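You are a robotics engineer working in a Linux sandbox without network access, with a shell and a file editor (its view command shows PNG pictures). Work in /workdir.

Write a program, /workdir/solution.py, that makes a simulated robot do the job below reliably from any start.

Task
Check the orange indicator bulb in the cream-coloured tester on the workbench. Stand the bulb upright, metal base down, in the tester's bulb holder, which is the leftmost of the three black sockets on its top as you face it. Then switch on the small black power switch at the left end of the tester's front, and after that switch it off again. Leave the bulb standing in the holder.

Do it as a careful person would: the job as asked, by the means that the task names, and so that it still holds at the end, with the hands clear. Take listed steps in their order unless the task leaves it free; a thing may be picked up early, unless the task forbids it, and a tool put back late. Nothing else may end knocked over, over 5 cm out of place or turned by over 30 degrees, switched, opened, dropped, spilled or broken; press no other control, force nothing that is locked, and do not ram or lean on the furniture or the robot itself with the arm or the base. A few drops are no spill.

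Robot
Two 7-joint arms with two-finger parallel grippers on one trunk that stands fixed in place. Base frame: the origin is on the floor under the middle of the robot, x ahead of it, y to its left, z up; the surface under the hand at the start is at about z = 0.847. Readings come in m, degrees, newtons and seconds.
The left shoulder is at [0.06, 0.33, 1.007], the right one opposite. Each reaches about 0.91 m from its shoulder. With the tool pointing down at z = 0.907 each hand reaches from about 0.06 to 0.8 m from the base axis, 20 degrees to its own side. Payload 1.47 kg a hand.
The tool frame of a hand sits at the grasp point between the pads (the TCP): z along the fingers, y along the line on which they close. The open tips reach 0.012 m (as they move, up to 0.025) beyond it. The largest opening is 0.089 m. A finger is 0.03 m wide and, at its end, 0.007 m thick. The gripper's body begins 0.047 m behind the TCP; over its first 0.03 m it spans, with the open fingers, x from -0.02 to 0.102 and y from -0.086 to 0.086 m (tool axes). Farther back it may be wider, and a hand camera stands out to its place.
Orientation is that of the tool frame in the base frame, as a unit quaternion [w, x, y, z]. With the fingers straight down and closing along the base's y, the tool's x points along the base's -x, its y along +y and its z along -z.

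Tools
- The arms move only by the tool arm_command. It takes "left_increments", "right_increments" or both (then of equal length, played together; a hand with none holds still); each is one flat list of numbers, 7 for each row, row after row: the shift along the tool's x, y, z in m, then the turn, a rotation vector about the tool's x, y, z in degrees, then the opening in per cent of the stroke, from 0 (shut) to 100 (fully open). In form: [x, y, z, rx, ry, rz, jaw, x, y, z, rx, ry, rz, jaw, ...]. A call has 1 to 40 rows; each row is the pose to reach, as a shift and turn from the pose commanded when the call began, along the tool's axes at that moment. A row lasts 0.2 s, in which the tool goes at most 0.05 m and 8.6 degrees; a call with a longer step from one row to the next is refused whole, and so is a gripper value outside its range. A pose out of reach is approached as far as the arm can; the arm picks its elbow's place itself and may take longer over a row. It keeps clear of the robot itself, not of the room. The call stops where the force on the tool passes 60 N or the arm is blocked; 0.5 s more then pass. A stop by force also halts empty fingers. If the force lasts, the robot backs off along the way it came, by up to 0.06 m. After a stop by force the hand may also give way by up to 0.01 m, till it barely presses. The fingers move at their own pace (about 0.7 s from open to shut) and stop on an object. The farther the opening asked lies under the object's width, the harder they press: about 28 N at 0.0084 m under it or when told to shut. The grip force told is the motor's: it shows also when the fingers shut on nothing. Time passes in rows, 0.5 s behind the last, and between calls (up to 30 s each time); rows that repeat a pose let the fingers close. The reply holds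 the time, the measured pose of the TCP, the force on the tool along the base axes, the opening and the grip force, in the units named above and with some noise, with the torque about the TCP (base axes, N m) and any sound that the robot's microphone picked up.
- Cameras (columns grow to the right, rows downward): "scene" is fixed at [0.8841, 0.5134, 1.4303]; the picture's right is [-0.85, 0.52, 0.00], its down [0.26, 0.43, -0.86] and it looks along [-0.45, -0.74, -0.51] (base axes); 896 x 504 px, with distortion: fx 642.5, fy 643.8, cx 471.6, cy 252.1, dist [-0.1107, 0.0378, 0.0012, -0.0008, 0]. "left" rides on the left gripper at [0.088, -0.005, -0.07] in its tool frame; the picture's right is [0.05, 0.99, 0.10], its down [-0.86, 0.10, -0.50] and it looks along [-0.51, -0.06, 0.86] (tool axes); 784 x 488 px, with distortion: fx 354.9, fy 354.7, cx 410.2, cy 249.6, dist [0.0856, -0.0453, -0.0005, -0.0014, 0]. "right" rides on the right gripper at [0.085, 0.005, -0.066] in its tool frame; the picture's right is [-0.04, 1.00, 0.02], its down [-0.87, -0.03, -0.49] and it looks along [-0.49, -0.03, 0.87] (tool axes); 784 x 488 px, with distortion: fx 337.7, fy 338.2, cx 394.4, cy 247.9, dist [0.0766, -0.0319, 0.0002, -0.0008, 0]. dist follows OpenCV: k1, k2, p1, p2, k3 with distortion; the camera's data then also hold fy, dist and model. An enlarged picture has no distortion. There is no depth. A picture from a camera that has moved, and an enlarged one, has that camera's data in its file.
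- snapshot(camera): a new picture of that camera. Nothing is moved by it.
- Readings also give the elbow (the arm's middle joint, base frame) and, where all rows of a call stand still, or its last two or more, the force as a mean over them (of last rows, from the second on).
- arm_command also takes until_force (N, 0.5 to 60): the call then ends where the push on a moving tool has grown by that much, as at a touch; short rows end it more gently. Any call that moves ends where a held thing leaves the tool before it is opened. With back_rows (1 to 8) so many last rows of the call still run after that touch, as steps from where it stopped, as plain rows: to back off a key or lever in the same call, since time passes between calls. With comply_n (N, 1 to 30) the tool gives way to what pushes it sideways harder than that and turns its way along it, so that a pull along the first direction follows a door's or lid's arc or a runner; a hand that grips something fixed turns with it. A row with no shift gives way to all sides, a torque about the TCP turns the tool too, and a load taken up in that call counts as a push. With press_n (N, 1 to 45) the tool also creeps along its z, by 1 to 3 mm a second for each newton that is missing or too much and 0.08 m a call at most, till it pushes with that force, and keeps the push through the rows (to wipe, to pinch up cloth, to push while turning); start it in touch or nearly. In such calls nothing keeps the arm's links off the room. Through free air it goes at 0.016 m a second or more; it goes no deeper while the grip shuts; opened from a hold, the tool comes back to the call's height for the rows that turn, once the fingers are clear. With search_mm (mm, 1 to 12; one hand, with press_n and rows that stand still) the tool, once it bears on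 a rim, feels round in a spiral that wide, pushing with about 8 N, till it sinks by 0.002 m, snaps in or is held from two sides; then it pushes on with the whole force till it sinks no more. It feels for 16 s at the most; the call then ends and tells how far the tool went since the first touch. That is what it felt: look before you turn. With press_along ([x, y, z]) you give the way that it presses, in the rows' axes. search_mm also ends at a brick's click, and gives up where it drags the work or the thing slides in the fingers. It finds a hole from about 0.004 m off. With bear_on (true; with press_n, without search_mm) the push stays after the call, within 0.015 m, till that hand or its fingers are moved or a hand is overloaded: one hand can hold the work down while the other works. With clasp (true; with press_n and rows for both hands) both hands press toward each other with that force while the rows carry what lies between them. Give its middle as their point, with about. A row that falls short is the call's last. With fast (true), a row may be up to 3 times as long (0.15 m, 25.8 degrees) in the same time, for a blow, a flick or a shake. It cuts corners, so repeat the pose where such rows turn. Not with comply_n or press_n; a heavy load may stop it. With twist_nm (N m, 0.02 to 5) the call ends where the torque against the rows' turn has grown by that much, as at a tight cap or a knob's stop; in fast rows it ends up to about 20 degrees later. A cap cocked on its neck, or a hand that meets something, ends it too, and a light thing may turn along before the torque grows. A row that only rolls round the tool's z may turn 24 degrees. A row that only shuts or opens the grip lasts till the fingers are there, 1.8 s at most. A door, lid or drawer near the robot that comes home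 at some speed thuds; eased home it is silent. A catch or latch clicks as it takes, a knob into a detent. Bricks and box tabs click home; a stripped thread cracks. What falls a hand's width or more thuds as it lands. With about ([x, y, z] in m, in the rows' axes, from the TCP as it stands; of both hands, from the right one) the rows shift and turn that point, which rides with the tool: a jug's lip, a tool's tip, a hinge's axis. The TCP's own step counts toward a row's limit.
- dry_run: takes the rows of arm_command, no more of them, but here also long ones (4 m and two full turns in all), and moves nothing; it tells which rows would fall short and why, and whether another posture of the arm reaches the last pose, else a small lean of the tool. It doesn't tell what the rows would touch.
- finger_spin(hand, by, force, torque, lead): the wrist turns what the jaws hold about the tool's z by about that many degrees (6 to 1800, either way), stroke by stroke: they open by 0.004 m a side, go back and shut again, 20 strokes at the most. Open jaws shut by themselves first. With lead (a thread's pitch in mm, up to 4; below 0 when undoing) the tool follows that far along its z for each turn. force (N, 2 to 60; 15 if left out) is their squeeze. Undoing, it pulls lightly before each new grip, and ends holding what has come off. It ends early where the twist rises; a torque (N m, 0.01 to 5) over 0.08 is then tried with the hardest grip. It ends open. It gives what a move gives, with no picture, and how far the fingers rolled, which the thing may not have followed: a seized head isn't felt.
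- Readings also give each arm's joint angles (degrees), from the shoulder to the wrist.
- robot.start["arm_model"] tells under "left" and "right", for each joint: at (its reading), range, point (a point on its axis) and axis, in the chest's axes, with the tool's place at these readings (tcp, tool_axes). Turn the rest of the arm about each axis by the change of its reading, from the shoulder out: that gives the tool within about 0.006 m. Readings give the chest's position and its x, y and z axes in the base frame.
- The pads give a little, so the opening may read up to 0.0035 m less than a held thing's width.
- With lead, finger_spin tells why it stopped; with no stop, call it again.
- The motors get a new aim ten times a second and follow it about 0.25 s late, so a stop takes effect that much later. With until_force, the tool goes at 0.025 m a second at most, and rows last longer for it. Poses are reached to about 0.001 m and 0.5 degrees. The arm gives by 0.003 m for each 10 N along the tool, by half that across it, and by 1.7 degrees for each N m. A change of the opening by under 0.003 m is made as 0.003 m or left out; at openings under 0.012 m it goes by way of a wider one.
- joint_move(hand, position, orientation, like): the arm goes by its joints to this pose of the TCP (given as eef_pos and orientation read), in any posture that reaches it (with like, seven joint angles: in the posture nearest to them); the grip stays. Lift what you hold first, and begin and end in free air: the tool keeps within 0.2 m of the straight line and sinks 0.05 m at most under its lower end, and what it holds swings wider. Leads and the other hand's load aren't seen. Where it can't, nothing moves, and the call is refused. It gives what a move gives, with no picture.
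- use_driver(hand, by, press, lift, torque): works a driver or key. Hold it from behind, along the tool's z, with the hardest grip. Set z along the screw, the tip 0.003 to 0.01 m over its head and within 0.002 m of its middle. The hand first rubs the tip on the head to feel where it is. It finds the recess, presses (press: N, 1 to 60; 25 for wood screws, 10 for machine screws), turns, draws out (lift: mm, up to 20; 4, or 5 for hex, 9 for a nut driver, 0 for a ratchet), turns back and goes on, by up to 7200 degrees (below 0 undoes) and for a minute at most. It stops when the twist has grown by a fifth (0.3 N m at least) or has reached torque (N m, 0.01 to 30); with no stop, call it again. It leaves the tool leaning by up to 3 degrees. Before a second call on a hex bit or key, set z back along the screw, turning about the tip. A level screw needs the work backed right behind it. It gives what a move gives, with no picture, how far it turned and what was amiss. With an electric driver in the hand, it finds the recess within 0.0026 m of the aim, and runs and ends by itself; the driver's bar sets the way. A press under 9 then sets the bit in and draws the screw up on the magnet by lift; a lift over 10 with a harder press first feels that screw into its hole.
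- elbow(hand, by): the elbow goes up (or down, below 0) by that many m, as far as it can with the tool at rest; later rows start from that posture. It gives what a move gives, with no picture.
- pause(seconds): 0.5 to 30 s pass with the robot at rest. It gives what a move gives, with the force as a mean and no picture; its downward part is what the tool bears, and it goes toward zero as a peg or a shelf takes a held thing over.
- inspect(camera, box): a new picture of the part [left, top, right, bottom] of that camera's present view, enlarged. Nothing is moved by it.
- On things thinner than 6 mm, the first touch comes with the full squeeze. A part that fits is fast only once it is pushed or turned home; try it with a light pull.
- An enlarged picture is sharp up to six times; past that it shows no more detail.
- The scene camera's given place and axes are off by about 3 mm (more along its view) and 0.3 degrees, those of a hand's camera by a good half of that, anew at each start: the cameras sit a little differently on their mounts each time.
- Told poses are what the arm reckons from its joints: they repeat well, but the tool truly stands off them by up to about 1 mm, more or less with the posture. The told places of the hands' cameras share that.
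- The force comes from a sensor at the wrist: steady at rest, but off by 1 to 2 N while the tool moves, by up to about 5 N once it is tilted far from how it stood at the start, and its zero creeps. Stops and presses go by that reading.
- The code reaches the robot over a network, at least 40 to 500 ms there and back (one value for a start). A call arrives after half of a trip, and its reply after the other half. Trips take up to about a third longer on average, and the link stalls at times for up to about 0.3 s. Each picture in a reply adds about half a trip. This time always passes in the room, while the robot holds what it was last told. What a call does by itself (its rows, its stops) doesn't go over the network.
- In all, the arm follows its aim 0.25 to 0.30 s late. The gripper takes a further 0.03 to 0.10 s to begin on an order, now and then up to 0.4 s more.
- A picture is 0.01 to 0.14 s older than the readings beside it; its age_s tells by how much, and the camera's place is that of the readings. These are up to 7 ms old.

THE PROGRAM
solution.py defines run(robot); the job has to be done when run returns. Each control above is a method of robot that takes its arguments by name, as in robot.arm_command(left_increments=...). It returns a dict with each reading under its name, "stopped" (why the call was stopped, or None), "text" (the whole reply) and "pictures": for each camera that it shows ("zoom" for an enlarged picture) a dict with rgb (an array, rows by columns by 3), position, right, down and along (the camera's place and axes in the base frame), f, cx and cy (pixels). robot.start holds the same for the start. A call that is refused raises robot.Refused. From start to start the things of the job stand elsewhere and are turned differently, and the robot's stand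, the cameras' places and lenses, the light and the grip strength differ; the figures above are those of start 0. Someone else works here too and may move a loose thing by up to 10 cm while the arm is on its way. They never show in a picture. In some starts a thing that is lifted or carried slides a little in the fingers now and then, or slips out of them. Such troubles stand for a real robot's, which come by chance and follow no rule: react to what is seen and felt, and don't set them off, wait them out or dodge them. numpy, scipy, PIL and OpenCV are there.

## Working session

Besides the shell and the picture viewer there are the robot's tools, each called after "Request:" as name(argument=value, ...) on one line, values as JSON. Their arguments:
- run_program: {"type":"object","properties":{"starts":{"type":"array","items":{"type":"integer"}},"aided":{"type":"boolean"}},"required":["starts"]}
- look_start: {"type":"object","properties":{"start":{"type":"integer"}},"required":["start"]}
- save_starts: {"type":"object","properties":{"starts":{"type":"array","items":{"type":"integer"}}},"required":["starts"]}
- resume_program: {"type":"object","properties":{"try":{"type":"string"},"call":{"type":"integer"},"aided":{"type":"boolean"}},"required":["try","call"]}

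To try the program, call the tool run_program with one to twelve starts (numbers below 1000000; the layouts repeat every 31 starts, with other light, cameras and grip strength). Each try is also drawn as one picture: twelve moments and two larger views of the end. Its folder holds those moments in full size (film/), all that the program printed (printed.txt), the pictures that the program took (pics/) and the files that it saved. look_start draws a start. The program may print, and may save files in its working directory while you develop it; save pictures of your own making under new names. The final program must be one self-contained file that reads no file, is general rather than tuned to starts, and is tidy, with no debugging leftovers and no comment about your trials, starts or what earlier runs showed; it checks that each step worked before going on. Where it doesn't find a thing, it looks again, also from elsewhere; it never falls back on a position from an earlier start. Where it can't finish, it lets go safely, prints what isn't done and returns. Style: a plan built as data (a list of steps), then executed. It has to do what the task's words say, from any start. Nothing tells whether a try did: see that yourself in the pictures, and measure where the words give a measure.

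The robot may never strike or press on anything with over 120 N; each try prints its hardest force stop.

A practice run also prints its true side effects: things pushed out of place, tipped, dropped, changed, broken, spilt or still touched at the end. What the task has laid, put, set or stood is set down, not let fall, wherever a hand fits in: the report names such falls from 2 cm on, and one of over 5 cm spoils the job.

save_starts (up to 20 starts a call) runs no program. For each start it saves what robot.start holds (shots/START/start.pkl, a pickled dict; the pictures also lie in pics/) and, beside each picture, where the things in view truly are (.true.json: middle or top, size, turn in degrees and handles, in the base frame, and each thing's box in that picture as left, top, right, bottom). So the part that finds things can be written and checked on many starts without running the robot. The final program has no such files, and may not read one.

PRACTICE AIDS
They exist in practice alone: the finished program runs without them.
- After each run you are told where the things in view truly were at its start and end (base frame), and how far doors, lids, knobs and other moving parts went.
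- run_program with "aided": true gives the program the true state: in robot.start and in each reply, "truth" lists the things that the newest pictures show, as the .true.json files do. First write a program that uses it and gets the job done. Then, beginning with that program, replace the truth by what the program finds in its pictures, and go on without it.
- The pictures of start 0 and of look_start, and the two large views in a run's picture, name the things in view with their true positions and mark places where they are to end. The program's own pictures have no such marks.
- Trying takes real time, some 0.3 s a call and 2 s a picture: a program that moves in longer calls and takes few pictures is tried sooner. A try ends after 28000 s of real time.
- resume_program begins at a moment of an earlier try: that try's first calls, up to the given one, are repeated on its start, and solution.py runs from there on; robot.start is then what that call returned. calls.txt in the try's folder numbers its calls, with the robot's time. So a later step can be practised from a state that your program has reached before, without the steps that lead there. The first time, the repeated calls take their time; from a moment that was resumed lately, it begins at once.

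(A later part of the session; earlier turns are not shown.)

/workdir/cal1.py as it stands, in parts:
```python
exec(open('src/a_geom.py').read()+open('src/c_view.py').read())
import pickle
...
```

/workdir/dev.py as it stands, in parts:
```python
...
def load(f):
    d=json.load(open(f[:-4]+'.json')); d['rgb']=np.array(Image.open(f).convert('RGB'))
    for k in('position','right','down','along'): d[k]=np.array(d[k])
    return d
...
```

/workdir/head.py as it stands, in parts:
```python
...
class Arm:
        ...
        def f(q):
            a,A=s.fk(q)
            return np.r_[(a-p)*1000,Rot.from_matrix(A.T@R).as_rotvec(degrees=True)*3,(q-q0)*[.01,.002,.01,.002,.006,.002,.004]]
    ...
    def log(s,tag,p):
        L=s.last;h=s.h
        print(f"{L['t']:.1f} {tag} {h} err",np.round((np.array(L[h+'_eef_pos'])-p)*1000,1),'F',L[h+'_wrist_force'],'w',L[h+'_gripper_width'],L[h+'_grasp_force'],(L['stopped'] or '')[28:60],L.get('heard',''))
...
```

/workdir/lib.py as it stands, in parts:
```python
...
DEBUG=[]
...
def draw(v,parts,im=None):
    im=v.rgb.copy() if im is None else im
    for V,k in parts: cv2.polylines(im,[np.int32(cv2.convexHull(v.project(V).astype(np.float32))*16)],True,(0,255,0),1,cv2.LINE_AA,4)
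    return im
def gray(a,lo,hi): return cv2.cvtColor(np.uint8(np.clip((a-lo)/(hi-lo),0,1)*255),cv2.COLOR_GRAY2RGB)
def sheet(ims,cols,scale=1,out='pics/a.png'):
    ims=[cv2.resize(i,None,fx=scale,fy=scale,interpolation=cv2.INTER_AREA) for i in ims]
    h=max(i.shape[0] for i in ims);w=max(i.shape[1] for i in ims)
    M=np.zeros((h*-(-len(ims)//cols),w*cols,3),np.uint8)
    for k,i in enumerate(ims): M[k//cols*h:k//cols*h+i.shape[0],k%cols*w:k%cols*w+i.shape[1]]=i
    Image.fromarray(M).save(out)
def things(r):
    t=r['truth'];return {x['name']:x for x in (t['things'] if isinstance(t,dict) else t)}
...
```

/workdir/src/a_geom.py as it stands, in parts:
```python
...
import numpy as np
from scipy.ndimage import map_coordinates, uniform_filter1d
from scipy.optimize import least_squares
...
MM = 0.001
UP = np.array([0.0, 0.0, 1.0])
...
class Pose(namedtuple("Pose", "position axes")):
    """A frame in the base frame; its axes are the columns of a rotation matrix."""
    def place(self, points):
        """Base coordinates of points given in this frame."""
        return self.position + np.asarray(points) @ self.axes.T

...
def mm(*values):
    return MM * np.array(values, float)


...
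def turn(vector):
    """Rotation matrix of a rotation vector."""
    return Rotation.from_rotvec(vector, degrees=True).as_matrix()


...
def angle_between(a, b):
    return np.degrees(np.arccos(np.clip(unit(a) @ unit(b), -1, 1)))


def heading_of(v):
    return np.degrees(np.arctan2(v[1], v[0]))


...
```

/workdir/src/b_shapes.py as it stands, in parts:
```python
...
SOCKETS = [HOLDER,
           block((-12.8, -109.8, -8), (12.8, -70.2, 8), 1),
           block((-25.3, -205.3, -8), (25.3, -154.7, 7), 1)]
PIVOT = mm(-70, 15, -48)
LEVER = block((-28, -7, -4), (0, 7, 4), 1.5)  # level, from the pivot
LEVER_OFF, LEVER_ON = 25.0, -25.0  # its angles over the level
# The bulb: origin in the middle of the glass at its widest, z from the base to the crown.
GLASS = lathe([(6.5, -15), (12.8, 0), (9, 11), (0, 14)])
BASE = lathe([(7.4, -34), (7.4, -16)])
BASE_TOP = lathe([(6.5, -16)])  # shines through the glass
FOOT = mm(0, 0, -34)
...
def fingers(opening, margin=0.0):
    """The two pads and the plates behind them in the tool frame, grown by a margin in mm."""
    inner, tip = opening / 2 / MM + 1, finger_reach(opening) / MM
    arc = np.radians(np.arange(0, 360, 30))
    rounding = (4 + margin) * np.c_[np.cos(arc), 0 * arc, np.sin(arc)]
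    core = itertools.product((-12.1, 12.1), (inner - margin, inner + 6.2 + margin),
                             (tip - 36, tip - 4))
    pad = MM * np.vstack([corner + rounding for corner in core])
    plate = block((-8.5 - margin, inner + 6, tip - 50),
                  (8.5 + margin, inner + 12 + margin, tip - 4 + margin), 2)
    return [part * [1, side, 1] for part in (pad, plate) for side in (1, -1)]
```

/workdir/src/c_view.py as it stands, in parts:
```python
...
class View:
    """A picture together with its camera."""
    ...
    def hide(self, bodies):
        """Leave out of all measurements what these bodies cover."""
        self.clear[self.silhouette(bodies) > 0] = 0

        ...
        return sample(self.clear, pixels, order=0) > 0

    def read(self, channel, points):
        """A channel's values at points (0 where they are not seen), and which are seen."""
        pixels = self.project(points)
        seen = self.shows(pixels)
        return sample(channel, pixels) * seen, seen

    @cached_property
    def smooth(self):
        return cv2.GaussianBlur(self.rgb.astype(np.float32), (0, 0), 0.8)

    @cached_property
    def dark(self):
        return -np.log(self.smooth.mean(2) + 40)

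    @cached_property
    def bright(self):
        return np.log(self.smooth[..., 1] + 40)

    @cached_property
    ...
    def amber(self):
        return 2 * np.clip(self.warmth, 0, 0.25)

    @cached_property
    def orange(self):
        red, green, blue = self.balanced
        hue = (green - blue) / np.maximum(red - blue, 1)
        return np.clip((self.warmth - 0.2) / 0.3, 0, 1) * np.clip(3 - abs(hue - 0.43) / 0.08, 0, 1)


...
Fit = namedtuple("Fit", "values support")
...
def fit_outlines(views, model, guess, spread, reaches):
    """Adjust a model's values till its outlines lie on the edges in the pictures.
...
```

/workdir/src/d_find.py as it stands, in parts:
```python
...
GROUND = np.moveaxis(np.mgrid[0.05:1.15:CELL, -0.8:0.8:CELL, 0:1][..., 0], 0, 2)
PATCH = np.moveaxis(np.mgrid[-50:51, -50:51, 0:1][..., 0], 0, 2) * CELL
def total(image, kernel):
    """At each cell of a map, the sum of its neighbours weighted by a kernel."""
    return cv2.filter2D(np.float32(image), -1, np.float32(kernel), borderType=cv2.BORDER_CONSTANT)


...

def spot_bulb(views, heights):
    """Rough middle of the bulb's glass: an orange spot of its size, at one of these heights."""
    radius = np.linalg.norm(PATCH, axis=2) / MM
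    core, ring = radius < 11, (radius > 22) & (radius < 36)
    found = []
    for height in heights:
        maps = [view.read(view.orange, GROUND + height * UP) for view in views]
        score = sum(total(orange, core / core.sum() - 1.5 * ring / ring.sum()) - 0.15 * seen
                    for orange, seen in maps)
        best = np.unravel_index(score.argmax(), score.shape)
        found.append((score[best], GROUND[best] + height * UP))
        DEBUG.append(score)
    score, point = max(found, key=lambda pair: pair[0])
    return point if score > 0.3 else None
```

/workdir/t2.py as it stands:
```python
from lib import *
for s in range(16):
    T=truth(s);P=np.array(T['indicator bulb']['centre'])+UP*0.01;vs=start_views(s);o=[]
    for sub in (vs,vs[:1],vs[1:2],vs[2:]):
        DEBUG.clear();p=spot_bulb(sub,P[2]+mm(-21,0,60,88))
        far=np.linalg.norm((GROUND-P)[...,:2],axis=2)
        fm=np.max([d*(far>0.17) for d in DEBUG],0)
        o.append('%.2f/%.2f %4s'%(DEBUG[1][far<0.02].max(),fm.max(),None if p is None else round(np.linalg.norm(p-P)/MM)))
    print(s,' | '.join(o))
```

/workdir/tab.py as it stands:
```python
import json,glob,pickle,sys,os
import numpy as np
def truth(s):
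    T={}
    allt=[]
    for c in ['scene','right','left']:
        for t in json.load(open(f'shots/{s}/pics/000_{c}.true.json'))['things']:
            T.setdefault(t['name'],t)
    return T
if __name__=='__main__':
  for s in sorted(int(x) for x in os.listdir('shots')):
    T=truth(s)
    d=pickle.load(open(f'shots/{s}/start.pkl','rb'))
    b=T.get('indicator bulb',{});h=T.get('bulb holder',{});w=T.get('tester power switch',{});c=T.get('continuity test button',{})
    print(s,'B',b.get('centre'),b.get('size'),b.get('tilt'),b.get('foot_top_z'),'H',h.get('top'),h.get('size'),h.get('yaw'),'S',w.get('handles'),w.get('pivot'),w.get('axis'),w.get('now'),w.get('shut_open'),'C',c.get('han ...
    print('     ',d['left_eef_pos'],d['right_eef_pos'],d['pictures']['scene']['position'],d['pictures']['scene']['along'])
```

View /workdir/pics/a.png

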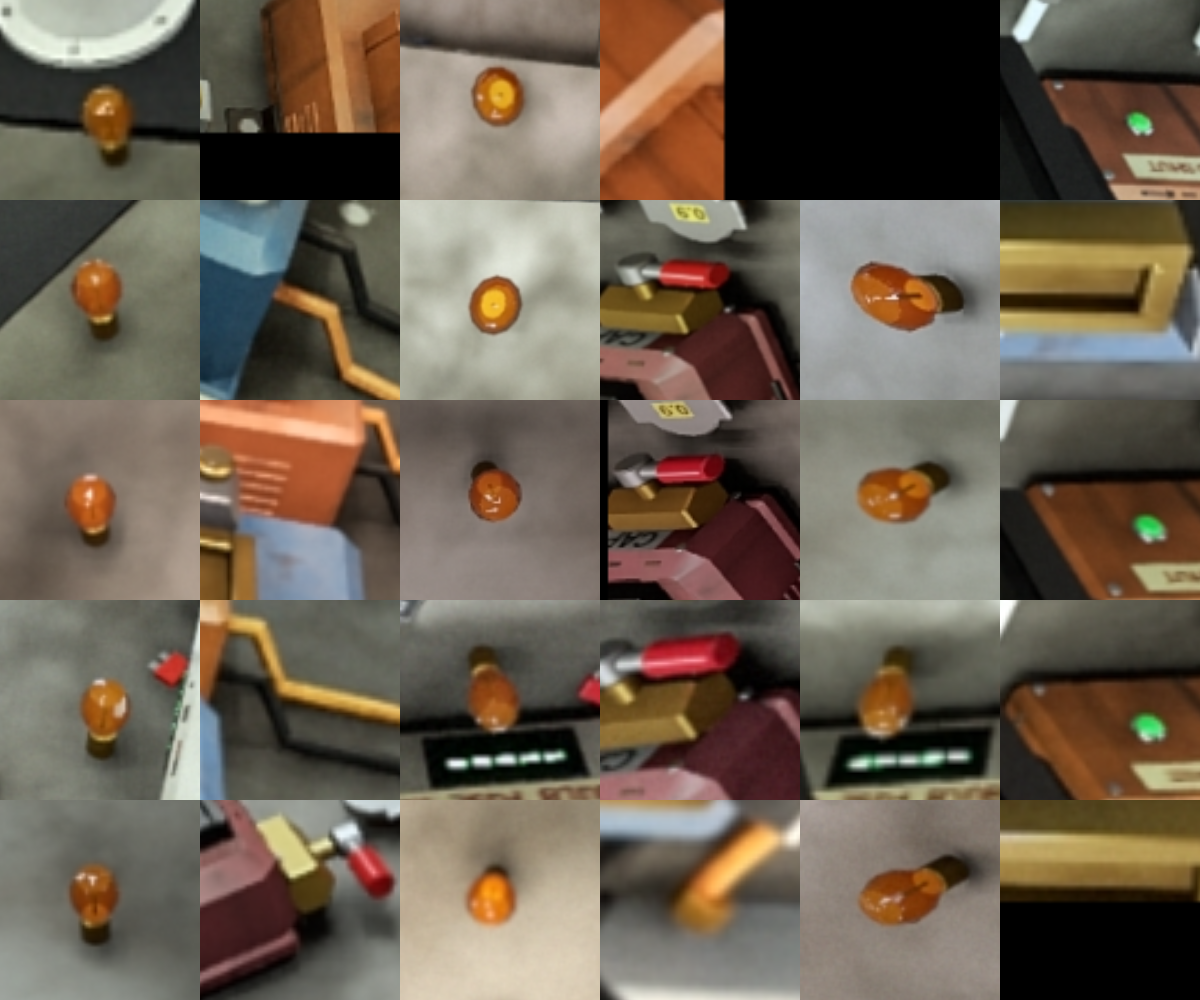

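```bash
cd /workdir && python - <<'E'
s=open('src/c_view.py').read()
s=s.replace('''        return np.clip((self.warmth - 0.2) / 0.3, 0, 1) * np.clip(3 - abs(hue - 0.43) / 0.08, 0, 1)
''','''        match = np.clip((self.warmth - 0.2) / 0.3, 0, 1) * np.clip(3 - abs(hue - 0.42) / 0.08, 0, 1)
        return np.maximum(match, binary_fill_holes(match > 0.6) & (match <= 0.6))
''',1)
open('src/c_view.py','w').write(s)
s=open('src/a_geom.py').read()
s=s.replace('import map_coord','import binary_fill_holes, map_coord')
open('src/a_geom.py','w').write(s)
s=open('src/d_find.py').read()
s=s[:s.index('def spot_bulb')]+'''def spot_bulb(views, heights, near, ruled_out=()):
    """Rough middle of the bulb's glass: an orange spot of its size, at one of these heights."""
    def distance(point):
        return np.linalg.norm((GROUND - point)[..., :2], axis=2)

    def likeness(orange, seen):
        around = total(orange, ring) / (total(seen, ring) + 1)
        return total(orange, core) / core.sum() - 2 * around - 0.15 * seen

    radius = np.linalg.norm(PATCH, axis=2) / MM
    core, ring = radius < 11, (radius > 24) & (radius < 38)
    doubt = 0.5 * distance(near) + sum(9 * (distance(point) < 0.03) for point in ruled_out)
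    found = []
    for height in heights:
        score = sum(likeness(*v.read(v.orange, GROUND + height * UP)) for v in views) - doubt
        best = np.unravel_index(score.argmax(), score.shape)
        found.append((score[best], GROUND[best] + height * UP))
        DEBUG.append(score)
    score, point = max(found, key=lambda pair: pair[0])
    return point if score > 0.25 else None


def fit_camera(view, tool, opening):
    """How far a hand's camera sits from its told place, by the look of its own fingers."""
    def model(shift):
        return [(tool.place(part - shift), "dark") for part in fingers(opening)]

    fits = [fit_outlines([view], model, guess, mm(4, 4, 4), (4, 3, 2, 1))
            for guess in (mm(0, 0, 0), mm(-2, 0, 4), mm(2, 0, -4))]
    fit = max(fits, key=lambda f: f.support[:2].sum())
    return Fit(fit.values, fit.support[:2].min())


def fit_bulb(views, guess, spread, reaches, base_shows=True):
    """The bulb's pose, from a guess that may be off by spread: (along x, y, z; tilt)."""
    def pose(values):
        return Pose(guess.position + values[:3], guess.axes @ turn([*values[3:], 0]))

    def model(values):
        return [(pose(values).place(corners), look) for corners, look in parts]

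    parts = [(GLASS, "amber"), (BASE_TOP, "bright")] + base_shows * [(BASE, "amber")]
    fit = fit_outlines(views, model, np.zeros(5), [*spread, spread[3]], reaches)
    DEBUG.append(model(fit.values))
    return Fit(pose(fit.values), fit.support)


'''
open('src/d_find.py','w').write(s)
E
sed -i 's/mm(-21,0,60,88))/mm(-21,0,60,88),np.array(T["bulb holder"]["top"]))/' t2.py; python t2.py
cat > t4.py <<'E'
from lib import *
ims=[];cal={}
for s in range(1,13):
    T,rec=pickle.load(open(f'runs/008_start{s}/rec.pkl','rb'))
    r=[r for r in rec if r[0]=='fingers' and r[1]=='left'][0]
    v=View(r[4]['pictures']['zoom']);t=time.time();f=fit_camera(v,Pose(*r[2]),r[3]);cal[s]=f.values
    print(s,f.values/MM,round(f.support,2),round(time.time()-t,1))
    if s in(1,6,3,8):ims.append(draw(v,[(Pose(*r[2]).place(p-f.values),0) for p in fingers(r[3])]))
pickle.dump(cal,open('cal8.pkl','wb'));sheet(ims,2,0.8)
print(things(rec[-2][4])['indicator bulb'])
E
python t4.py
```

```text
0 1.92/0.01    3 | 0.58/0.11  107 | 0.70/0.00   27 | 0.69/0.17    3
1 2.08/0.34    2 | 0.64/-0.00   75 | 0.57/0.22   25 | 0.60/0.20   24
2 2.03/0.28    2 | 0.60/0.10   22 | 0.69/0.27   30 | 0.69/0.10    8
3 2.10/0.56    2 | 0.69/0.12    7 | 0.61/0.31   25 | 0.70/0.32   25
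4 2.10/0.37    2 | 0.61/0.39    7 | 0.55/0.14   22 | 0.56/0.06   28
5 0.94/0.17    4 | 0.60/0.08   74 | 0.45/0.09   22 | -0.06/0.32  659
6 1.92/0.17    2 | 0.57/0.22   31 | 0.49/0.02   21 | 0.54/0.23   26
7 1.87/0.19    2 | 0.56/0.08    2 | 0.47/0.19    3 | 0.47/-0.00   27
8 1.35/0.19    1 | 0.74/0.21    6 | 0.70/-0.00   26 | -0.04/0.04 None
9 0.89/-0.00   21 | 0.56/-0.00   91 | 0.48/0.02    2 | -0.24/-0.00 None
10 1.95/0.15    2 | 0.55/-0.00  147 | 0.52/0.24   23 | 0.52/0.15    2
11 2.05/0.31    2 | 0.66/0.28   28 | 0.58/0.26   25 | 0.59/0.08   29
12 2.00/0.24    4 | 0.63/-0.00   29 | 0.62/0.24    5 | 0.63/0.03    7
13 2.08/0.31    5 | 0.60/0.02   25 | 0.56/0.31   22 | 0.59/0.11   24
14 1.92/0.24    2 | 0.58/-0.00   79 | 0.62/0.25    2 | 0.66/0.08   10
15 2.09/0.00    2 | 0.64/0.10   31 | 0.64/-0.00    5 | 0.68/0.00   27
1 [-1.77 -1.46 -0.23] 0.76 0.2
2 [-1.21  1.41  3.92] 0.78 0.2
3 [-1.7  -0.1  -1.06] 0.88 0.1
4 [ 0.31 -0.96 -1.06] 0.79 0.1
5 [ 2.88 -0.37 -1.02] 0.74 0.2
6 [-0.81 -0.18  1.87] 0.67 0.2
7 [ 3.85  0.52 -1.9 ] 0.67 0.2
8 [-2.54 -0.98  5.11] 0.85 0.2
9 [-0.28  1.28  0.18] 0.69 0.2
10 [ 0.15  0.37 -1.53] 0.72 0.1
11 [-0.05 -0.38  2.13] 0.85 0.2
12 [-2.78  0.08  1.83] 0.88 0.1
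{'name': 'indicator bulb', 'centre': [0.477, -0.069, 0.865], 'size': [0.026, 0.026, 0.048], 'yaw': -136.0, 'tilt': 0, 'foot_top_z': [0.841, 0.889]}
```

View /workdir/pics/a.png

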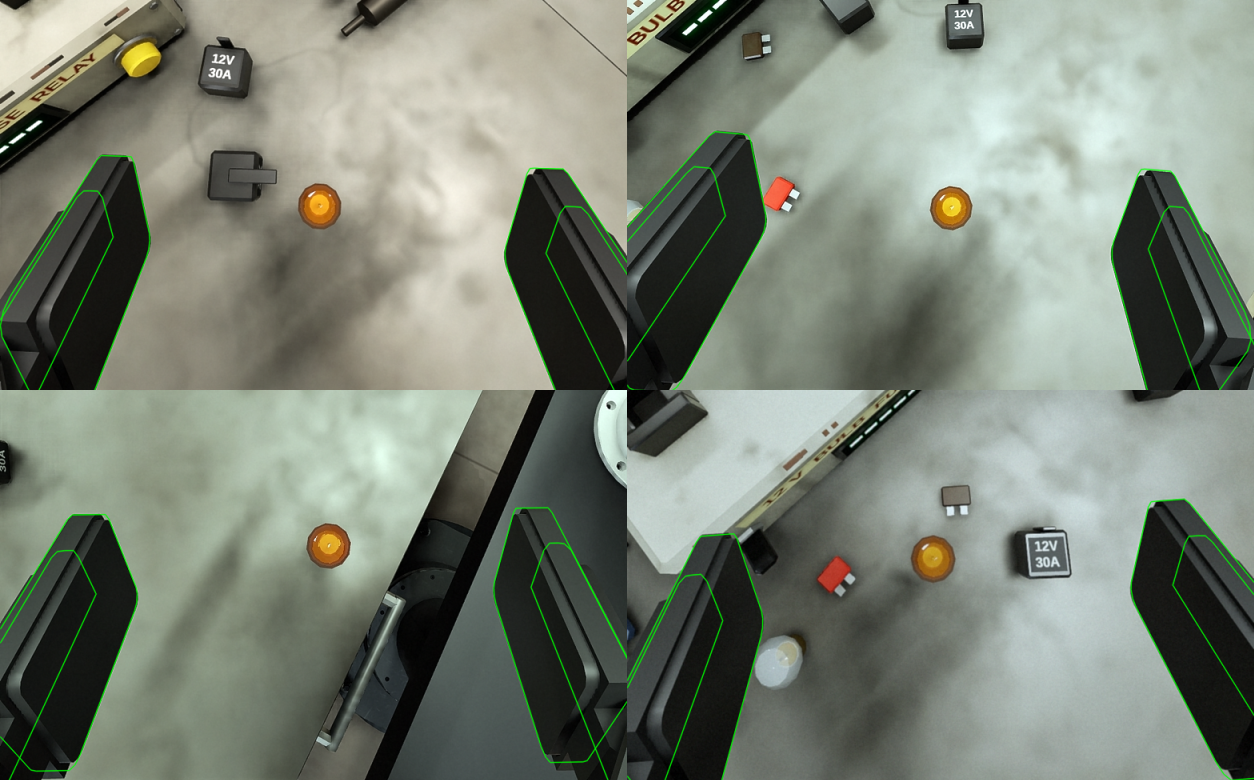

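```bash
cd /workdir && sed -i 's/inner + 12 + margin/inner + 13 + margin/' src/b_shapes.py && cat > t5.py <<'E'
from lib import *
ims=[];cal=pickle.load(open('cal8.pkl','rb'));rng=np.random.default_rng(0)
for s in range(1,13):
    T,rec=pickle.load(open(f'runs/008_start{s}/rec.pkl','rb'))
    for i,r in enumerate(rec):
        if r[1]!='left' or r[0] not in('bulb','held','placed') or (s in(8,11,12) and i>4) or i==3: continue
        tool=Pose(*r[2]);v=View(r[4]['pictures']['zoom'],tool.axes@cal[s]);b=things(r[4])['indicator bulb']
        if r[0]!='held': v.hide(tool.place(f) for f in fingers(r[3],1))
        P=np.array(b['centre'])+UP*0.01
        f=fit_bulb([v],Pose(P+rng.normal(0,1.5,3)*MM,np.eye(3)),(*mm(4,4,4),8),(5,3,2,1))
        print(s,r[0],(f.values.place(mm(0,0,-10))-b['centre'])/MM,'tilt %.1f'%angle_between(f.values.axes[:,2],UP),b['tilt'],f.support)
        if s in(2,6,9): ims.append(draw(v,DEBUG[-1])[:,150:640])
sheet(ims,5,0.7)
E
python t5.py
```

```text
1 bulb [ 0.09 -1.3  -0.35] tilt 1.7 0 [1.   0.85 0.  ]
1 bulb [ 0.34 -0.9   0.92] tilt 2.1 0 [1.   0.69 0.  ]
1 held [-0.47 -0.61  1.02] tilt 1.7 1 [1.   0.68 0.  ]
1 held [-0.34 -0.89  2.65] tilt 2.6 0 [1.   0.58 0.  ]
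1 placed [-3.18  1.88  5.89] tilt 22.3 0 [0.98 0.5  0.44]
2 bulb [ 0.13 -0.8  -0.87] tilt 2.1 0 [1.   0.74 0.  ]
2 bulb [ 0.28 -0.43  0.19] tilt 2.4 0 [1.   0.68 0.  ]
2 held [ 0.41 -0.18 -0.35] tilt 2.2 0 [0.97 0.85 0.  ]
2 held [0.98 1.07 3.7 ] tilt 11.5 0 [0.92 0.49 0.  ]
2 placed [-0.42  0.76  0.15] tilt 1.8 0 [1.   0.65 0.  ]
3 bulb [-1.51 -0.31 -0.24] tilt 0.0 0 [0. 0. 0.]
3 bulb [-0.39  0.2   1.38] tilt 1.9 0 [1.   0.69 0.  ]
3 held [-0.6  -0.43  0.73] tilt 1.8 0 [1.   0.74 0.  ]
3 held [ 2.33 -2.97  3.44] tilt 23.6 0 [0.81 0.47 0.4 ]
3 placed [-0.97  0.62  2.85] tilt 2.6 0 [1.   0.58 0.  ]
4 bulb [-0.37 -0.88 -1.94] tilt 1.2 0 [1.   0.97 0.  ]
4 bulb [-0.55 -0.68 -0.19] tilt 1.8 0 [1.   0.76 0.  ]
4 held [-0.58 -0.7  -0.28] tilt 1.6 0 [1.   0.78 0.  ]
4 held [-0.28  0.11  0.47] tilt 2.0 1 [1.   0.67 0.  ]
4 placed [-0.12 -0.76  0.12] tilt 1.4 0 [0.99 0.68 0.  ]
5 bulb [ 1.31  0.15 -5.49] tilt 0.4 0 [1.   0.95 0.67]
5 bulb [-0.53 -0.61  1.17] tilt 1.6 0 [1. 1. 0.]
5 held [ 1.89 -0.58  2.09] tilt 12.1 0 [1.   0.47 0.07]
5 held [ 0.39 -0.6   0.91] tilt 2.2 1 [0.94 0.64 0.  ]
5 placed [ 0.39 -0.26  0.75] tilt 1.7 0 [1.   0.71 0.  ]
6 bulb [-1.22 -0.21  1.99] tilt 2.0 0 [0.17 0.   0.67]
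6 bulb [-1.17  0.42  0.82] tilt 1.7 0 [1.   0.85 0.  ]
6 held [-0.75  0.24  0.15] tilt 1.9 0 [0.94 0.83 0.  ]
6 held [-0.33 -0.11  1.64] tilt 5.1 3 [0.9 0.6 0. ]
6 placed [  5.28 -14.8  -83.48] tilt 31.2 83 [0.21 0.56 0.43]
7 bulb [ 0.87 -0.4   0.14] tilt 1.8 0 [1.   0.83 0.  ]
7 bulb [1.61 0.47 1.36] tilt 1.3 0 [1.   0.81 0.  ]
7 held [1.38 1.24 1.16] tilt 1.3 0 [1.   0.81 0.  ]
7 held [1.05 0.97 2.27] tilt 2.9 0 [1.   0.58 0.  ]
7 placed [1.37 1.05 1.84] tilt 2.2 0 [1.   0.61 0.  ]
8 bulb [-0.02 -0.3  -1.89] tilt 1.1 0 [1.   0.97 0.  ]
9 bulb [-0.58  0.69 -1.28] tilt 2.4 0 [1.   0.96 0.  ]
9 bulb [-0.14  0.84  0.67] tilt 1.3 0 [1.   0.85 0.  ]
9 held [-0.35  0.27  0.87] tilt 2.3 1 [1.   0.96 0.  ]
9 held [ 0.61 -0.33  1.65] tilt 3.5 1 [1.  0.6 0. ]
9 placed [0.28 0.47 1.22] tilt 1.8 0 [1.   0.67 0.  ]
10 bulb [ 0.21  1.04 -0.83] tilt 1.6 0 [1.   0.89 0.  ]
10 bulb [-0.3   0.59  0.49] tilt 1.2 0 [1.   0.68 0.  ]
10 held [ 0.12 -0.27  0.11] tilt 1.5 0 [0.97 0.82 0.  ]
10 held [0.76 0.45 1.67] tilt 2.8 1 [0.99 0.62 0.  ]
10 placed [0.88 0.54 1.39] tilt 1.9 0 [1.   0.67 0.  ]
11 bulb [-0.24 -0.15 -2.97] tilt 1.2 0 [1. 1. 0.]
12 bulb [ 1.    0.9  -2.46] tilt 1.2 0 [1.   0.93 0.  ]
```

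View /workdir/pics/a.png

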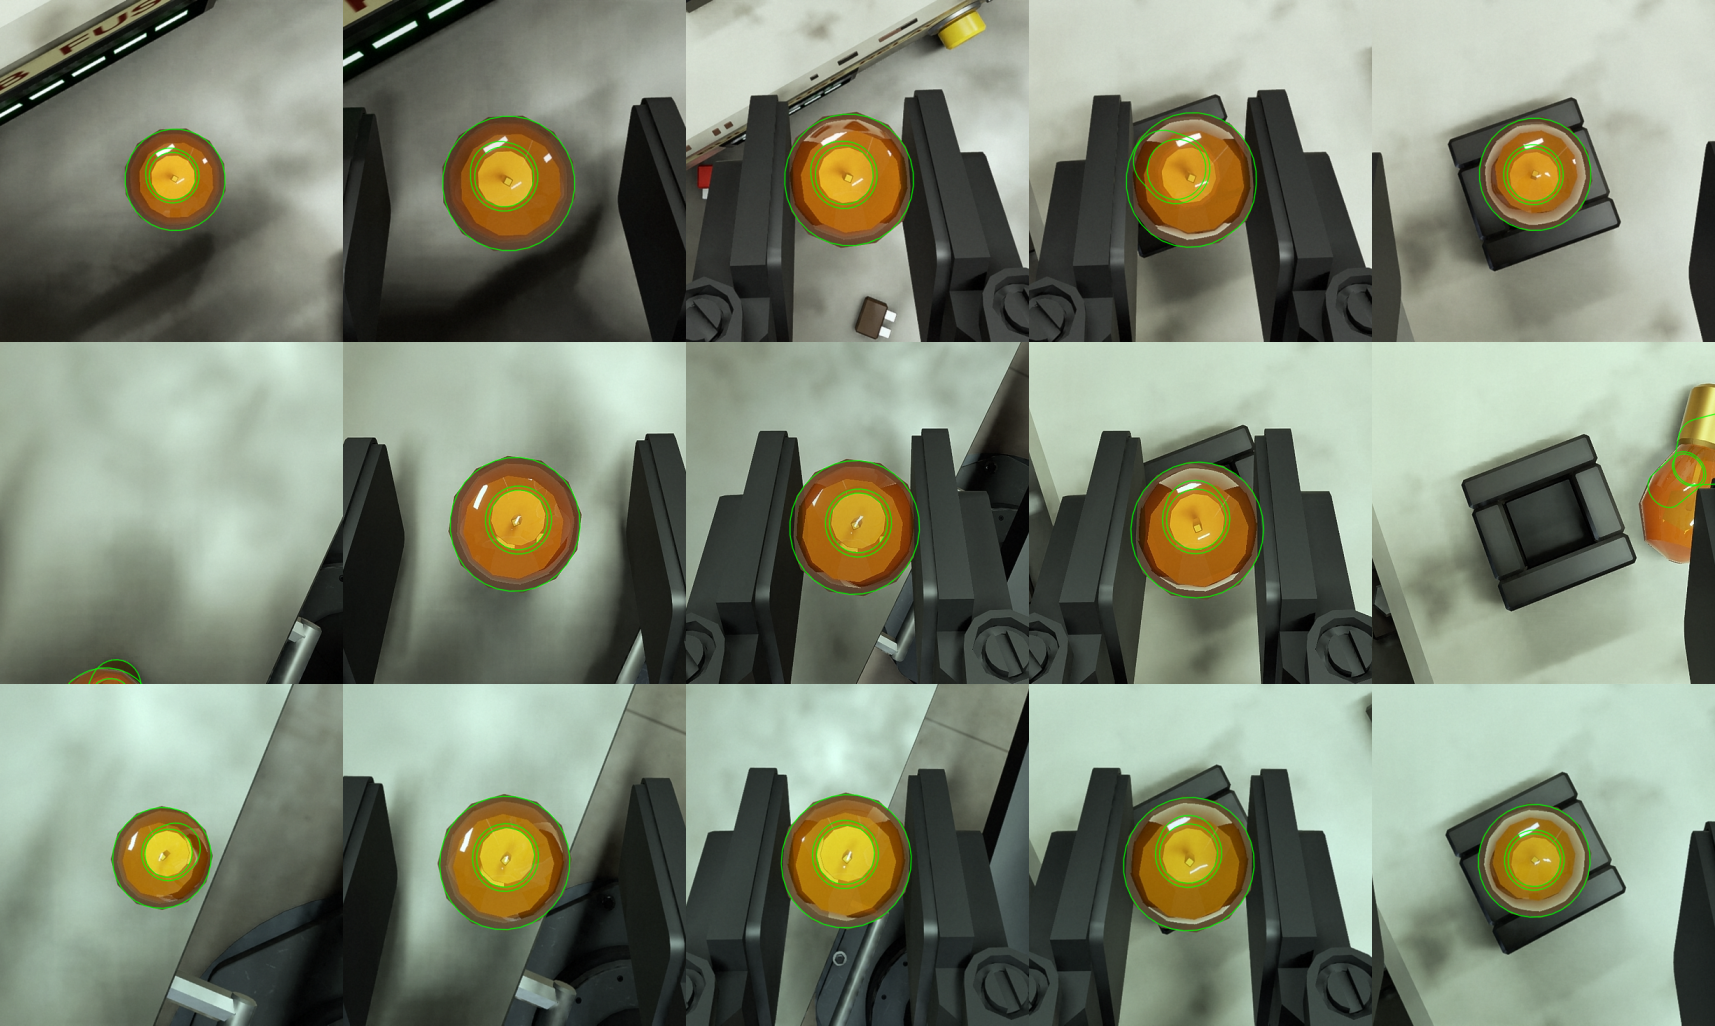

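```bash
cd /workdir && python - <<'E'
s=open('src/c_view.py').read()
s=s.replace('''    @cached_property
    def bright(self):
        return np.log(self.smooth[..., 1] + 40)

''','')
s=s.replace('''        return 2 * np.clip(self.warmth, 0, 0.25)
''','''        return 3 * np.clip(self.warmth, 0, 0.18)

    @cached_property
    def yellow(self):
        _, green, blue = self.balanced
        return np.log(np.maximum(green - 0.5 * blue, 0) + 30)
''')
open('src/c_view.py','w').write(s)
E
sed -i 's/"bright"/"yellow"/' src/d_find.py; sed -i 's/lathe(\[(6.5, -16)\])/lathe([(5.8, -16)])/' src/b_shapes.py
cat > t6.py <<'E'
from lib import *
ims=[]
for s,i in ((1,7),(2,7),(3,7),(5,6),(7,7),(10,7)):
    T,rec=pickle.load(open(f'runs/008_start{s}/rec.pkl','rb'));r=rec[i]
    v=View(r[4]['pictures']['zoom']);R,G,B=v.balanced;c=np.s_[120:380,260:520]
    y=np.log(np.maximum(G-B,0)+30);y2=v.yellow
    ims+=[v.rgb[c],gray(v.warmth,0,0.5)[c],gray(y,3.5,5.4)[c],gray(y2,3.9,5.4)[c],gray((G-B)/np.maximum(R-B,20),0.2,0.8)[c],gray(np.log(R+30),4.5,5.8)[c]]
sheet(ims,6,0.85)
E
python t6.py
```

```text
(no output)
```

View /workdir/pics/a.png

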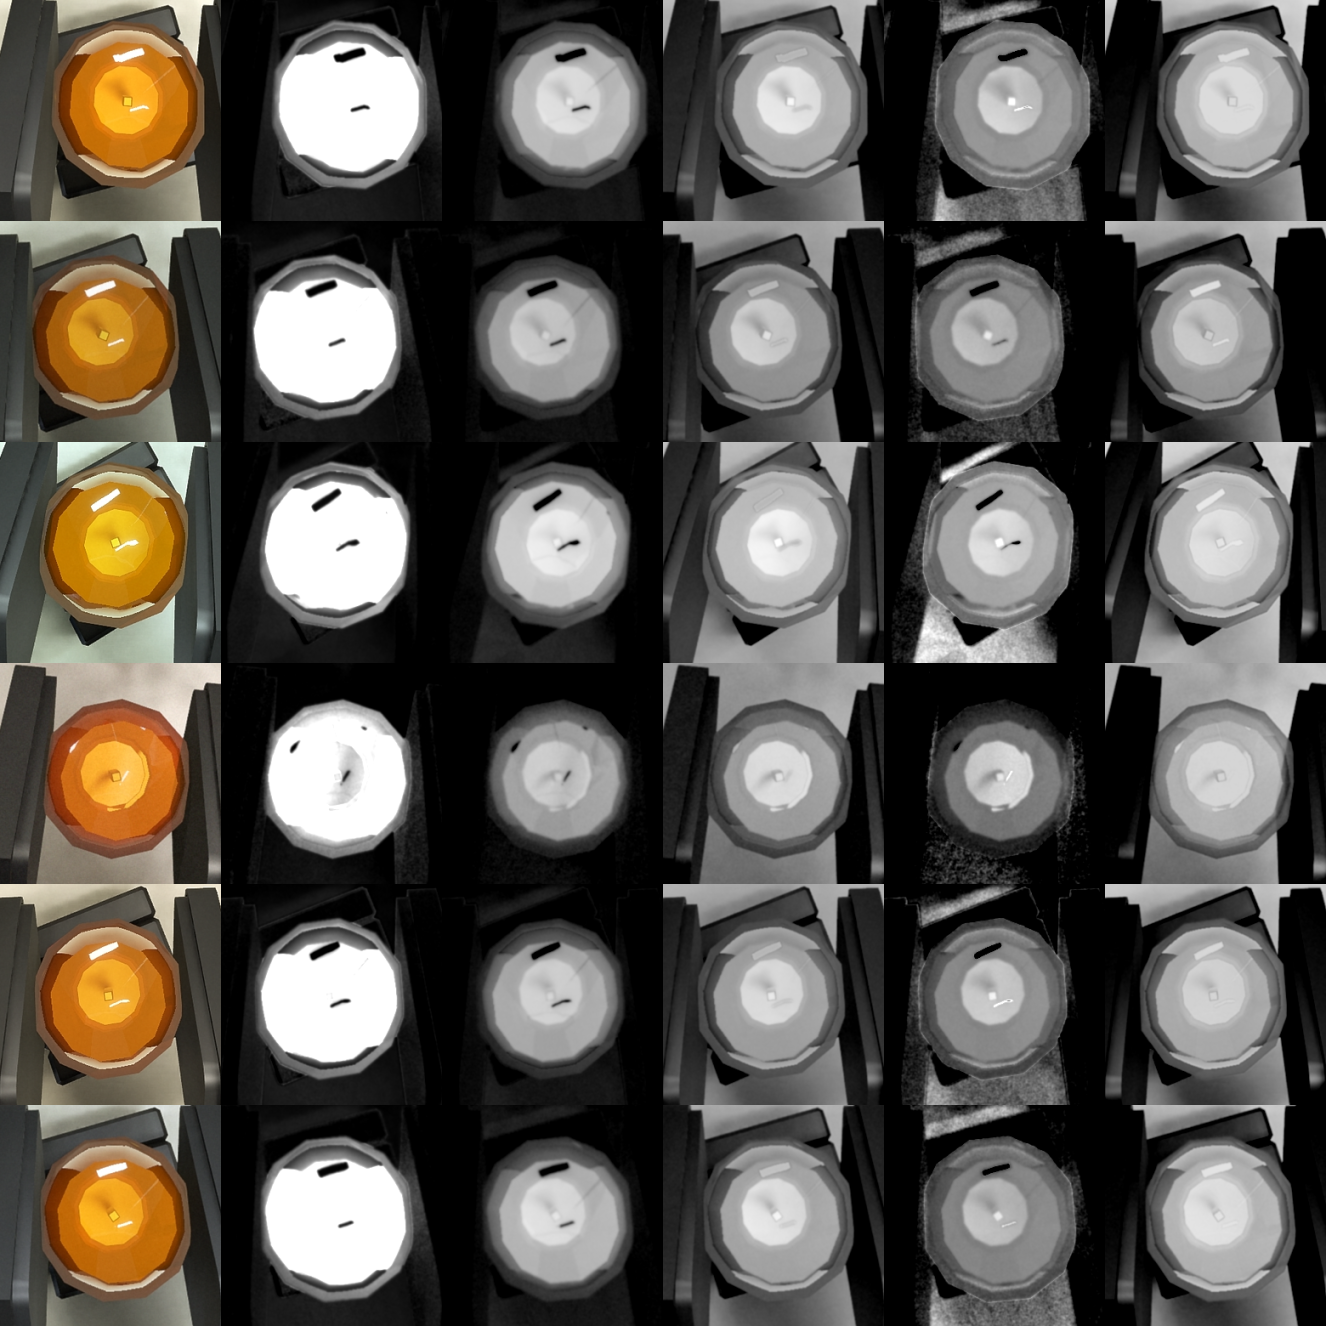

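```bash
cd /workdir && python - <<'E'
s=open('src/d_find.py').read()
s=s[:s.index('def fit_bulb')]+'''def fit_bulb(views, guess, tilt, reaches, parts=((GLASS, "amber"), (BASE, "amber"))):
    """The bulb's pose by its outline, from a guess whose tilt may be off by that much."""
    def pose(values):
        return Pose(guess.position + values[:3], guess.axes @ turn([*values[3:], 0]))

    def model(values):
        return [(pose(values).place(corners), look) for corners, look in parts]

    fit = fit_outlines(views, model, np.zeros(5), [reaches[0] * MM] * 3 + [tilt] * 2, reaches)
    DEBUG.append(model(fit.values))
    return Fit(pose(fit.values), fit.support)


def fit_bulb_from_above(view, guess):
    """The bulb's pose in a view onto its crown: the base, seen through the glass, gives the tilt."""
    rough = fit_bulb([view], guess, 3, (8, 4, 2)).values
    tilts = rough.axes @ turn(np.mgrid[-40:41:4, -40:41:4, 0:1].reshape(3, -1).T)
    disc = np.vstack([BASE_TOP * [share, share, 1] for share in (0.5, 0.85)])
    axes = max(tilts, key=lambda a: view.read(view.yellow, rough.position + disc @ a.T)[0].sum())
    return fit_bulb([view], Pose(rough.position, axes), 6, (2, 1.5, 1),
                    ((GLASS, "amber"), (BASE, "amber"), (BASE_TOP, "yellow")))


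'''
open('src/d_find.py','w').write(s)
s=open('t5.py').read()
s=s.replace("fit_bulb([v],Pose(P+rng.normal(0,1.5,3)*MM,np.eye(3)),(*mm(4,4,4),8),(5,3,2,1))","fit_bulb_from_above(v,Pose(P+rng.normal(0,2.5,3)*MM,turn(rng.normal(0,8,3))))")
open('t5.py','w').write(s)
E
time python t5.py
```

```text
1 bulb [-0.03 -1.2   2.64] tilt 0.3 0 [1. 0. 1.]
1 bulb [ 0.2  -0.76  2.62] tilt 0.4 0 [1. 0. 1.]
1 held [-0.62 -0.47  2.81] tilt 0.3 1 [1. 0. 1.]
1 held [-0.66 -0.84  4.04] tilt 0.4 0 [1. 0. 1.]
1 placed [-0.01 -0.57  4.79] tilt 0.0 0 [1. 0. 1.]
2 bulb [-0.04 -0.74  1.58] tilt 0.4 0 [1. 0. 1.]
2 bulb [ 0.06 -0.4   1.49] tilt 0.6 0 [1. 0. 1.]
2 held [ 0.41 -0.32  2.24] tilt 0.7 0 [0.96 0.   1.  ]
2 held [-0.23 -0.2   3.2 ] tilt 0.5 0 [0.93 0.   1.  ]
2 placed [-0.81  0.83  3.11] tilt 0.2 0 [1. 0. 1.]
3 bulb [-6.44 -8.58  9.47] tilt 59.1 0 [0.   0.02 0.2 ]
3 bulb [-0.59  0.36  2.97] tilt 0.2 0 [1. 0. 1.]
3 held [-0.68 -0.23  2.76] tilt 0.3 0 [0.9 0.  1. ]
3 held [-0.64  0.14  3.22] tilt 0.3 0 [0.88 0.   1.  ]
3 placed [-0.78  0.44  4.58] tilt 0.4 0 [1. 0. 1.]
4 bulb [-0.47 -0.78  1.51] tilt 0.4 0 [1. 0. 1.]
4 bulb [-0.68 -0.5   1.65] tilt 0.4 0 [1. 0. 1.]
4 held [-0.41 -0.6   1.92] tilt 0.3 0 [1. 0. 1.]
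4 held [-0.6   0.08  2.49] tilt 0.3 1 [1. 0. 1.]
4 placed [-0.61 -0.69  3.87] tilt 0.4 0 [1. 0. 1.]
5 bulb [-0.57 -1.03  2.87] tilt 0.5 0 [0.93 0.63 0.98]
5 bulb [-0.09 -0.58  2.57] tilt 0.7 0 [1.   0.   0.58]
5 held [ 0.12 -0.68  2.11] tilt 0.3 0 [0.99 0.   0.71]
5 held [ 0.14 -0.53  2.45] tilt 0.4 1 [0.96 0.   1.  ]
5 placed [ 0.07 -0.08  3.82] tilt 0.3 0 [1. 0. 1.]
6 bulb [ 0.6  -4.93 12.32] tilt 54.1 0 [0.   0.11 0.9 ]
6 bulb [-1.02  0.04  2.44] tilt 0.3 0 [1.   0.   0.85]
6 held [-0.62 -0.2   2.32] tilt 0.3 0 [0.92 0.   0.86]
6 held [-0.62 -0.16  2.81] tilt 3.6 3 [0.86 0.   1.  ]
6 placed [ 9.55 -0.03 39.92] tilt 44.8 83 [0.16 0.28 0.47]
7 bulb [ 1.11 -0.27  2.81] tilt 0.3 0 [1.   0.   0.96]
7 bulb [1.65 0.08 3.16] tilt 0.5 0 [1.   0.   0.89]
7 held [1.57 0.91 3.13] tilt 0.5 0 [1.   0.   0.89]
7 held [0.73 0.93 3.28] tilt 0.5 0 [1. 0. 1.]
7 placed [0.94 1.06 4.26] tilt 0.1 0 [1. 0. 1.]
8 bulb [-0.02 -0.19  1.52] tilt 0.4 0 [1. 0. 1.]
9 bulb [-0.44  0.59  2.24] tilt 0.3 0 [1.   0.   0.82]
9 bulb [-0.23  0.43  2.42] tilt 0.5 0 [1.   0.   0.83]
9 held [-0.56 -0.05  2.57] tilt 1.0 1 [1.   0.   0.72]
9 held [ 0.36 -0.36  2.88] tilt 1.5 1 [1. 0. 1.]
9 placed [-0.1   0.42  3.84] tilt 0.2 0 [1. 0. 1.]
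10 bulb [0.59 1.02 1.71] tilt 0.3 0 [1.   0.   0.79]
10 bulb [0.04 0.52 2.22] tilt 0.4 0 [1.   0.   0.88]
10 held [ 0.33 -0.04  2.3 ] tilt 0.5 0 [1.  0.  0.9]
10 held [0.47 0.49 2.84] tilt 1.0 1 [1. 0. 1.]
10 placed [0.5  0.58 4.15] tilt 0.2 0 [1. 0. 1.]
11 bulb [-0.29 -0.25  0.59] tilt 0.3 0 [1. 0. 1.]
12 bulb [0.77 0.95 0.76] tilt 0.3 0 [1. 0. 1.]
real	0m5.868s
user	0m5.876s
sys	0m0.169s
```

```bash
cd /workdir && sed -i 's/lathe(\[(5.8, -16)\])/lathe([(6, -16)])/; s/(12.8, 0)/(12.85, 0)/' src/b_shapes.py && cat >> src/d_find.py <<'E'
def fit_tester(views, guess, reaches, sockets=SOCKETS):
    """The tester's pose by the outlines of its sockets."""
    def pose(values):
        return Pose(guess.position + values[:3], turn(values[3] * UP) @ guess.axes)

    def model(values):
        return [(pose(values).place(socket * (1 + values[4])), "dark") for socket in sockets]

    fit = fit_outlines(views, model, np.zeros(5), [reaches[0] * MM] * 3 + [4, 0.002], reaches)
    DEBUG.append(model(fit.values))
    return Fit(pose(fit.values), fit.support.min())


def lever_pose(tester, angle):
    return Pose(tester.place(PIVOT), tester.axes @ turn([0, angle, 0]))


def fit_lever(view, tester):
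    """The angle of the switch's lever."""
    def model(values):
        return [(lever_pose(tester, values[0]).place(LEVER) + values[1:], "dark")]

    fits = [fit_outlines([view], model, [angle, 0, 0, 0], [8, *mm(0.5, 0.5, 0.5)], (4, 2, 1))
            for angle in np.linspace(LEVER_ON, LEVER_OFF, 5)]
    fit = max(fits, key=lambda f: f.support[0])
    DEBUG.append(model(fit.values))
    return Fit(fit.values[0], fit.support[0])


E
python t5.py | awk '{print}' | grep held | head -12
cat > t7.py <<'E'
from lib import *
ims=[];rng=np.random.default_rng(0)
for s in range(1,13):
    T,rec=pickle.load(open(f'runs/007_start{s}/rec.pkl','rb'))
    H=np.array(T['bulb holder']['top']);yaw=T['bulb holder']['yaw']+90
    pic=lambda r:list(r[4]['pictures'].values())[0]
    c=fit_camera(View(pic(rec[1])),Pose(*rec[1][2]),rec[1][3])
    def V(r):
        tool=Pose(*r[2]);v=View(pic(r),tool.axes@c.values);v.hide(tool.place(f) for f in fingers(r[3],1.5));return v
    g=Pose(H+rng.normal(0,7,3)*MM,turn((yaw+rng.normal(0,3))*UP))
    f0=fit_tester([V(rec[0])],g,(20,10,5,2))
    f=fit_tester([V(r) for r in rec if r[0] in('over','holder')],f0.values,(4,2,1))
    o=f'{s} cal {c.support:.2f} {(f0.values.position-H)/MM} {f0.support:.2f} {(f.values.position-H)/MM} {heading_of(f.values.axes[:,0])-yaw:.1f} {f.support:.2f}'
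    for r in rec:
        if r[0] in('on','off'):
            v=V(r);l=fit_lever(v,f.values);t=things(r[4]).get('tester power switch',{})
            o+=f" | {l.values:.0f} ({t.get('now')}) {l.support:.2f}"
            if s in(1,4,7,10):ims.append(draw(v,DEBUG[-1])[:,120:660])
    print(o)
sheet(ims,len(ims)//2 if len(ims)<=8 else len(ims)//4,0.7)
E
python t7.py
```

```text
1 held [-0.66 -0.47  1.56] tilt 0.2 1 [1. 0. 1.]
1 held [-0.69 -0.86  2.71] tilt 0.4 0 [1. 0. 1.]
2 held [ 0.34 -0.32  0.88] tilt 0.6 0 [0.96 0.   1.  ]
2 held [-0.3  -0.23  1.75] tilt 0.5 0 [0.9 0.  1. ]
3 held [-0.66 -0.21  1.46] tilt 0.3 0 [0.96 0.   1.  ]
3 held [-0.63  0.16  1.87] tilt 0.3 0 [0.94 0.   1.  ]
4 held [-0.39 -0.58  0.55] tilt 0.2 0 [1. 0. 1.]
4 held [-0.59  0.12  0.98] tilt 0.3 1 [1. 0. 1.]
5 held [-0.04 -0.69  1.27] tilt 0.5 0 [0.99 0.   0.83]
5 held [ 0.05 -0.55  0.84] tilt 0.4 1 [0.96 0.   1.  ]
6 held [-0.63 -0.07  1.14] tilt 0.4 0 [0.93 0.   0.88]
6 held [-0.69 -0.07  1.46] tilt 3.6 3 [0.89 0.   1.  ]
1 cal 0.97 [1.86 0.13 0.62] 0.76 [0.72 0.15 1.44] 0.2 0.72 | 36 (0.0) 0.93 | 11 (23.6) 0.86
2 cal 0.82 [ 1.08  0.95 -1.48] 0.76 [ 0.15  0.41 -0.31] -0.1 0.78 | -27 (0.0) 0.66 | -17 (33.5) 0.93
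3 cal 0.82 [0.53 1.21 0.45] 0.51 [0.49 0.9  1.05] -0.3 0.54 | -25 (0.0) 0.00 | -25 (26.1) 0.00
4 cal 0.97 [0.03 0.73 0.29] 0.75 [-0.55  1.09  0.24] 0.1 0.65 | -27 (0.0) 0.60 | -9 (26.0) 0.73
5 cal 0.95 [ 0.35  0.31 -1.33] 0.50 [-0.12  0.06 -0.4 ] 0.3 0.50 | 27 (0.0) 0.73 | -10 (28.9) 0.94
6 cal 0.85 [ 0.26  0.73 -0.97] 0.76 [-0.56 -0.03 -0.05] 0.4 0.67 | 27 (0.0) 0.67 | -7 (26.1) 1.00
7 cal 0.85 [2.01 1.2  0.75] 0.78 [1.4  0.95 1.13] 0.2 0.62 | 37 (0.0) 0.93 | -4 (50.0) 0.90
8 cal 0.94 [ 0.28  0.22 -1.18] 0.78 [-0.69 -0.26  0.05] -0.1 0.88 | 36 (0.0) 0.92 | -50 (30.9) 0.85
9 cal 0.83 [0.35 0.18 0.01] 0.76 [-0.75 -0.26  1.28] -0.2 0.72 | -12 (0.0) 0.43 | -26 (33.3) 0.57
10 cal 0.89 [ 0.67  1.46 -0.34] 0.75 [-0.13  0.97  0.57] 0.2 0.75 | 28 (0.0) 0.93 | -6 (24.9) 0.94
11 cal 0.98 [ 1.14 -0.13 -1.49] 0.79 [ 0.59 -0.57 -0.32] 0.1 0.99 | 36 (0.0) 0.90 | 2 (25.3) 0.82
12 cal 0.93 [ 1.13  0.93 -0.9 ] 0.76 [ 0.31  1.03 -0.78] -0.2 0.76 | 17 (0.0) 0.87 | -9 (28.0) 0.90
```

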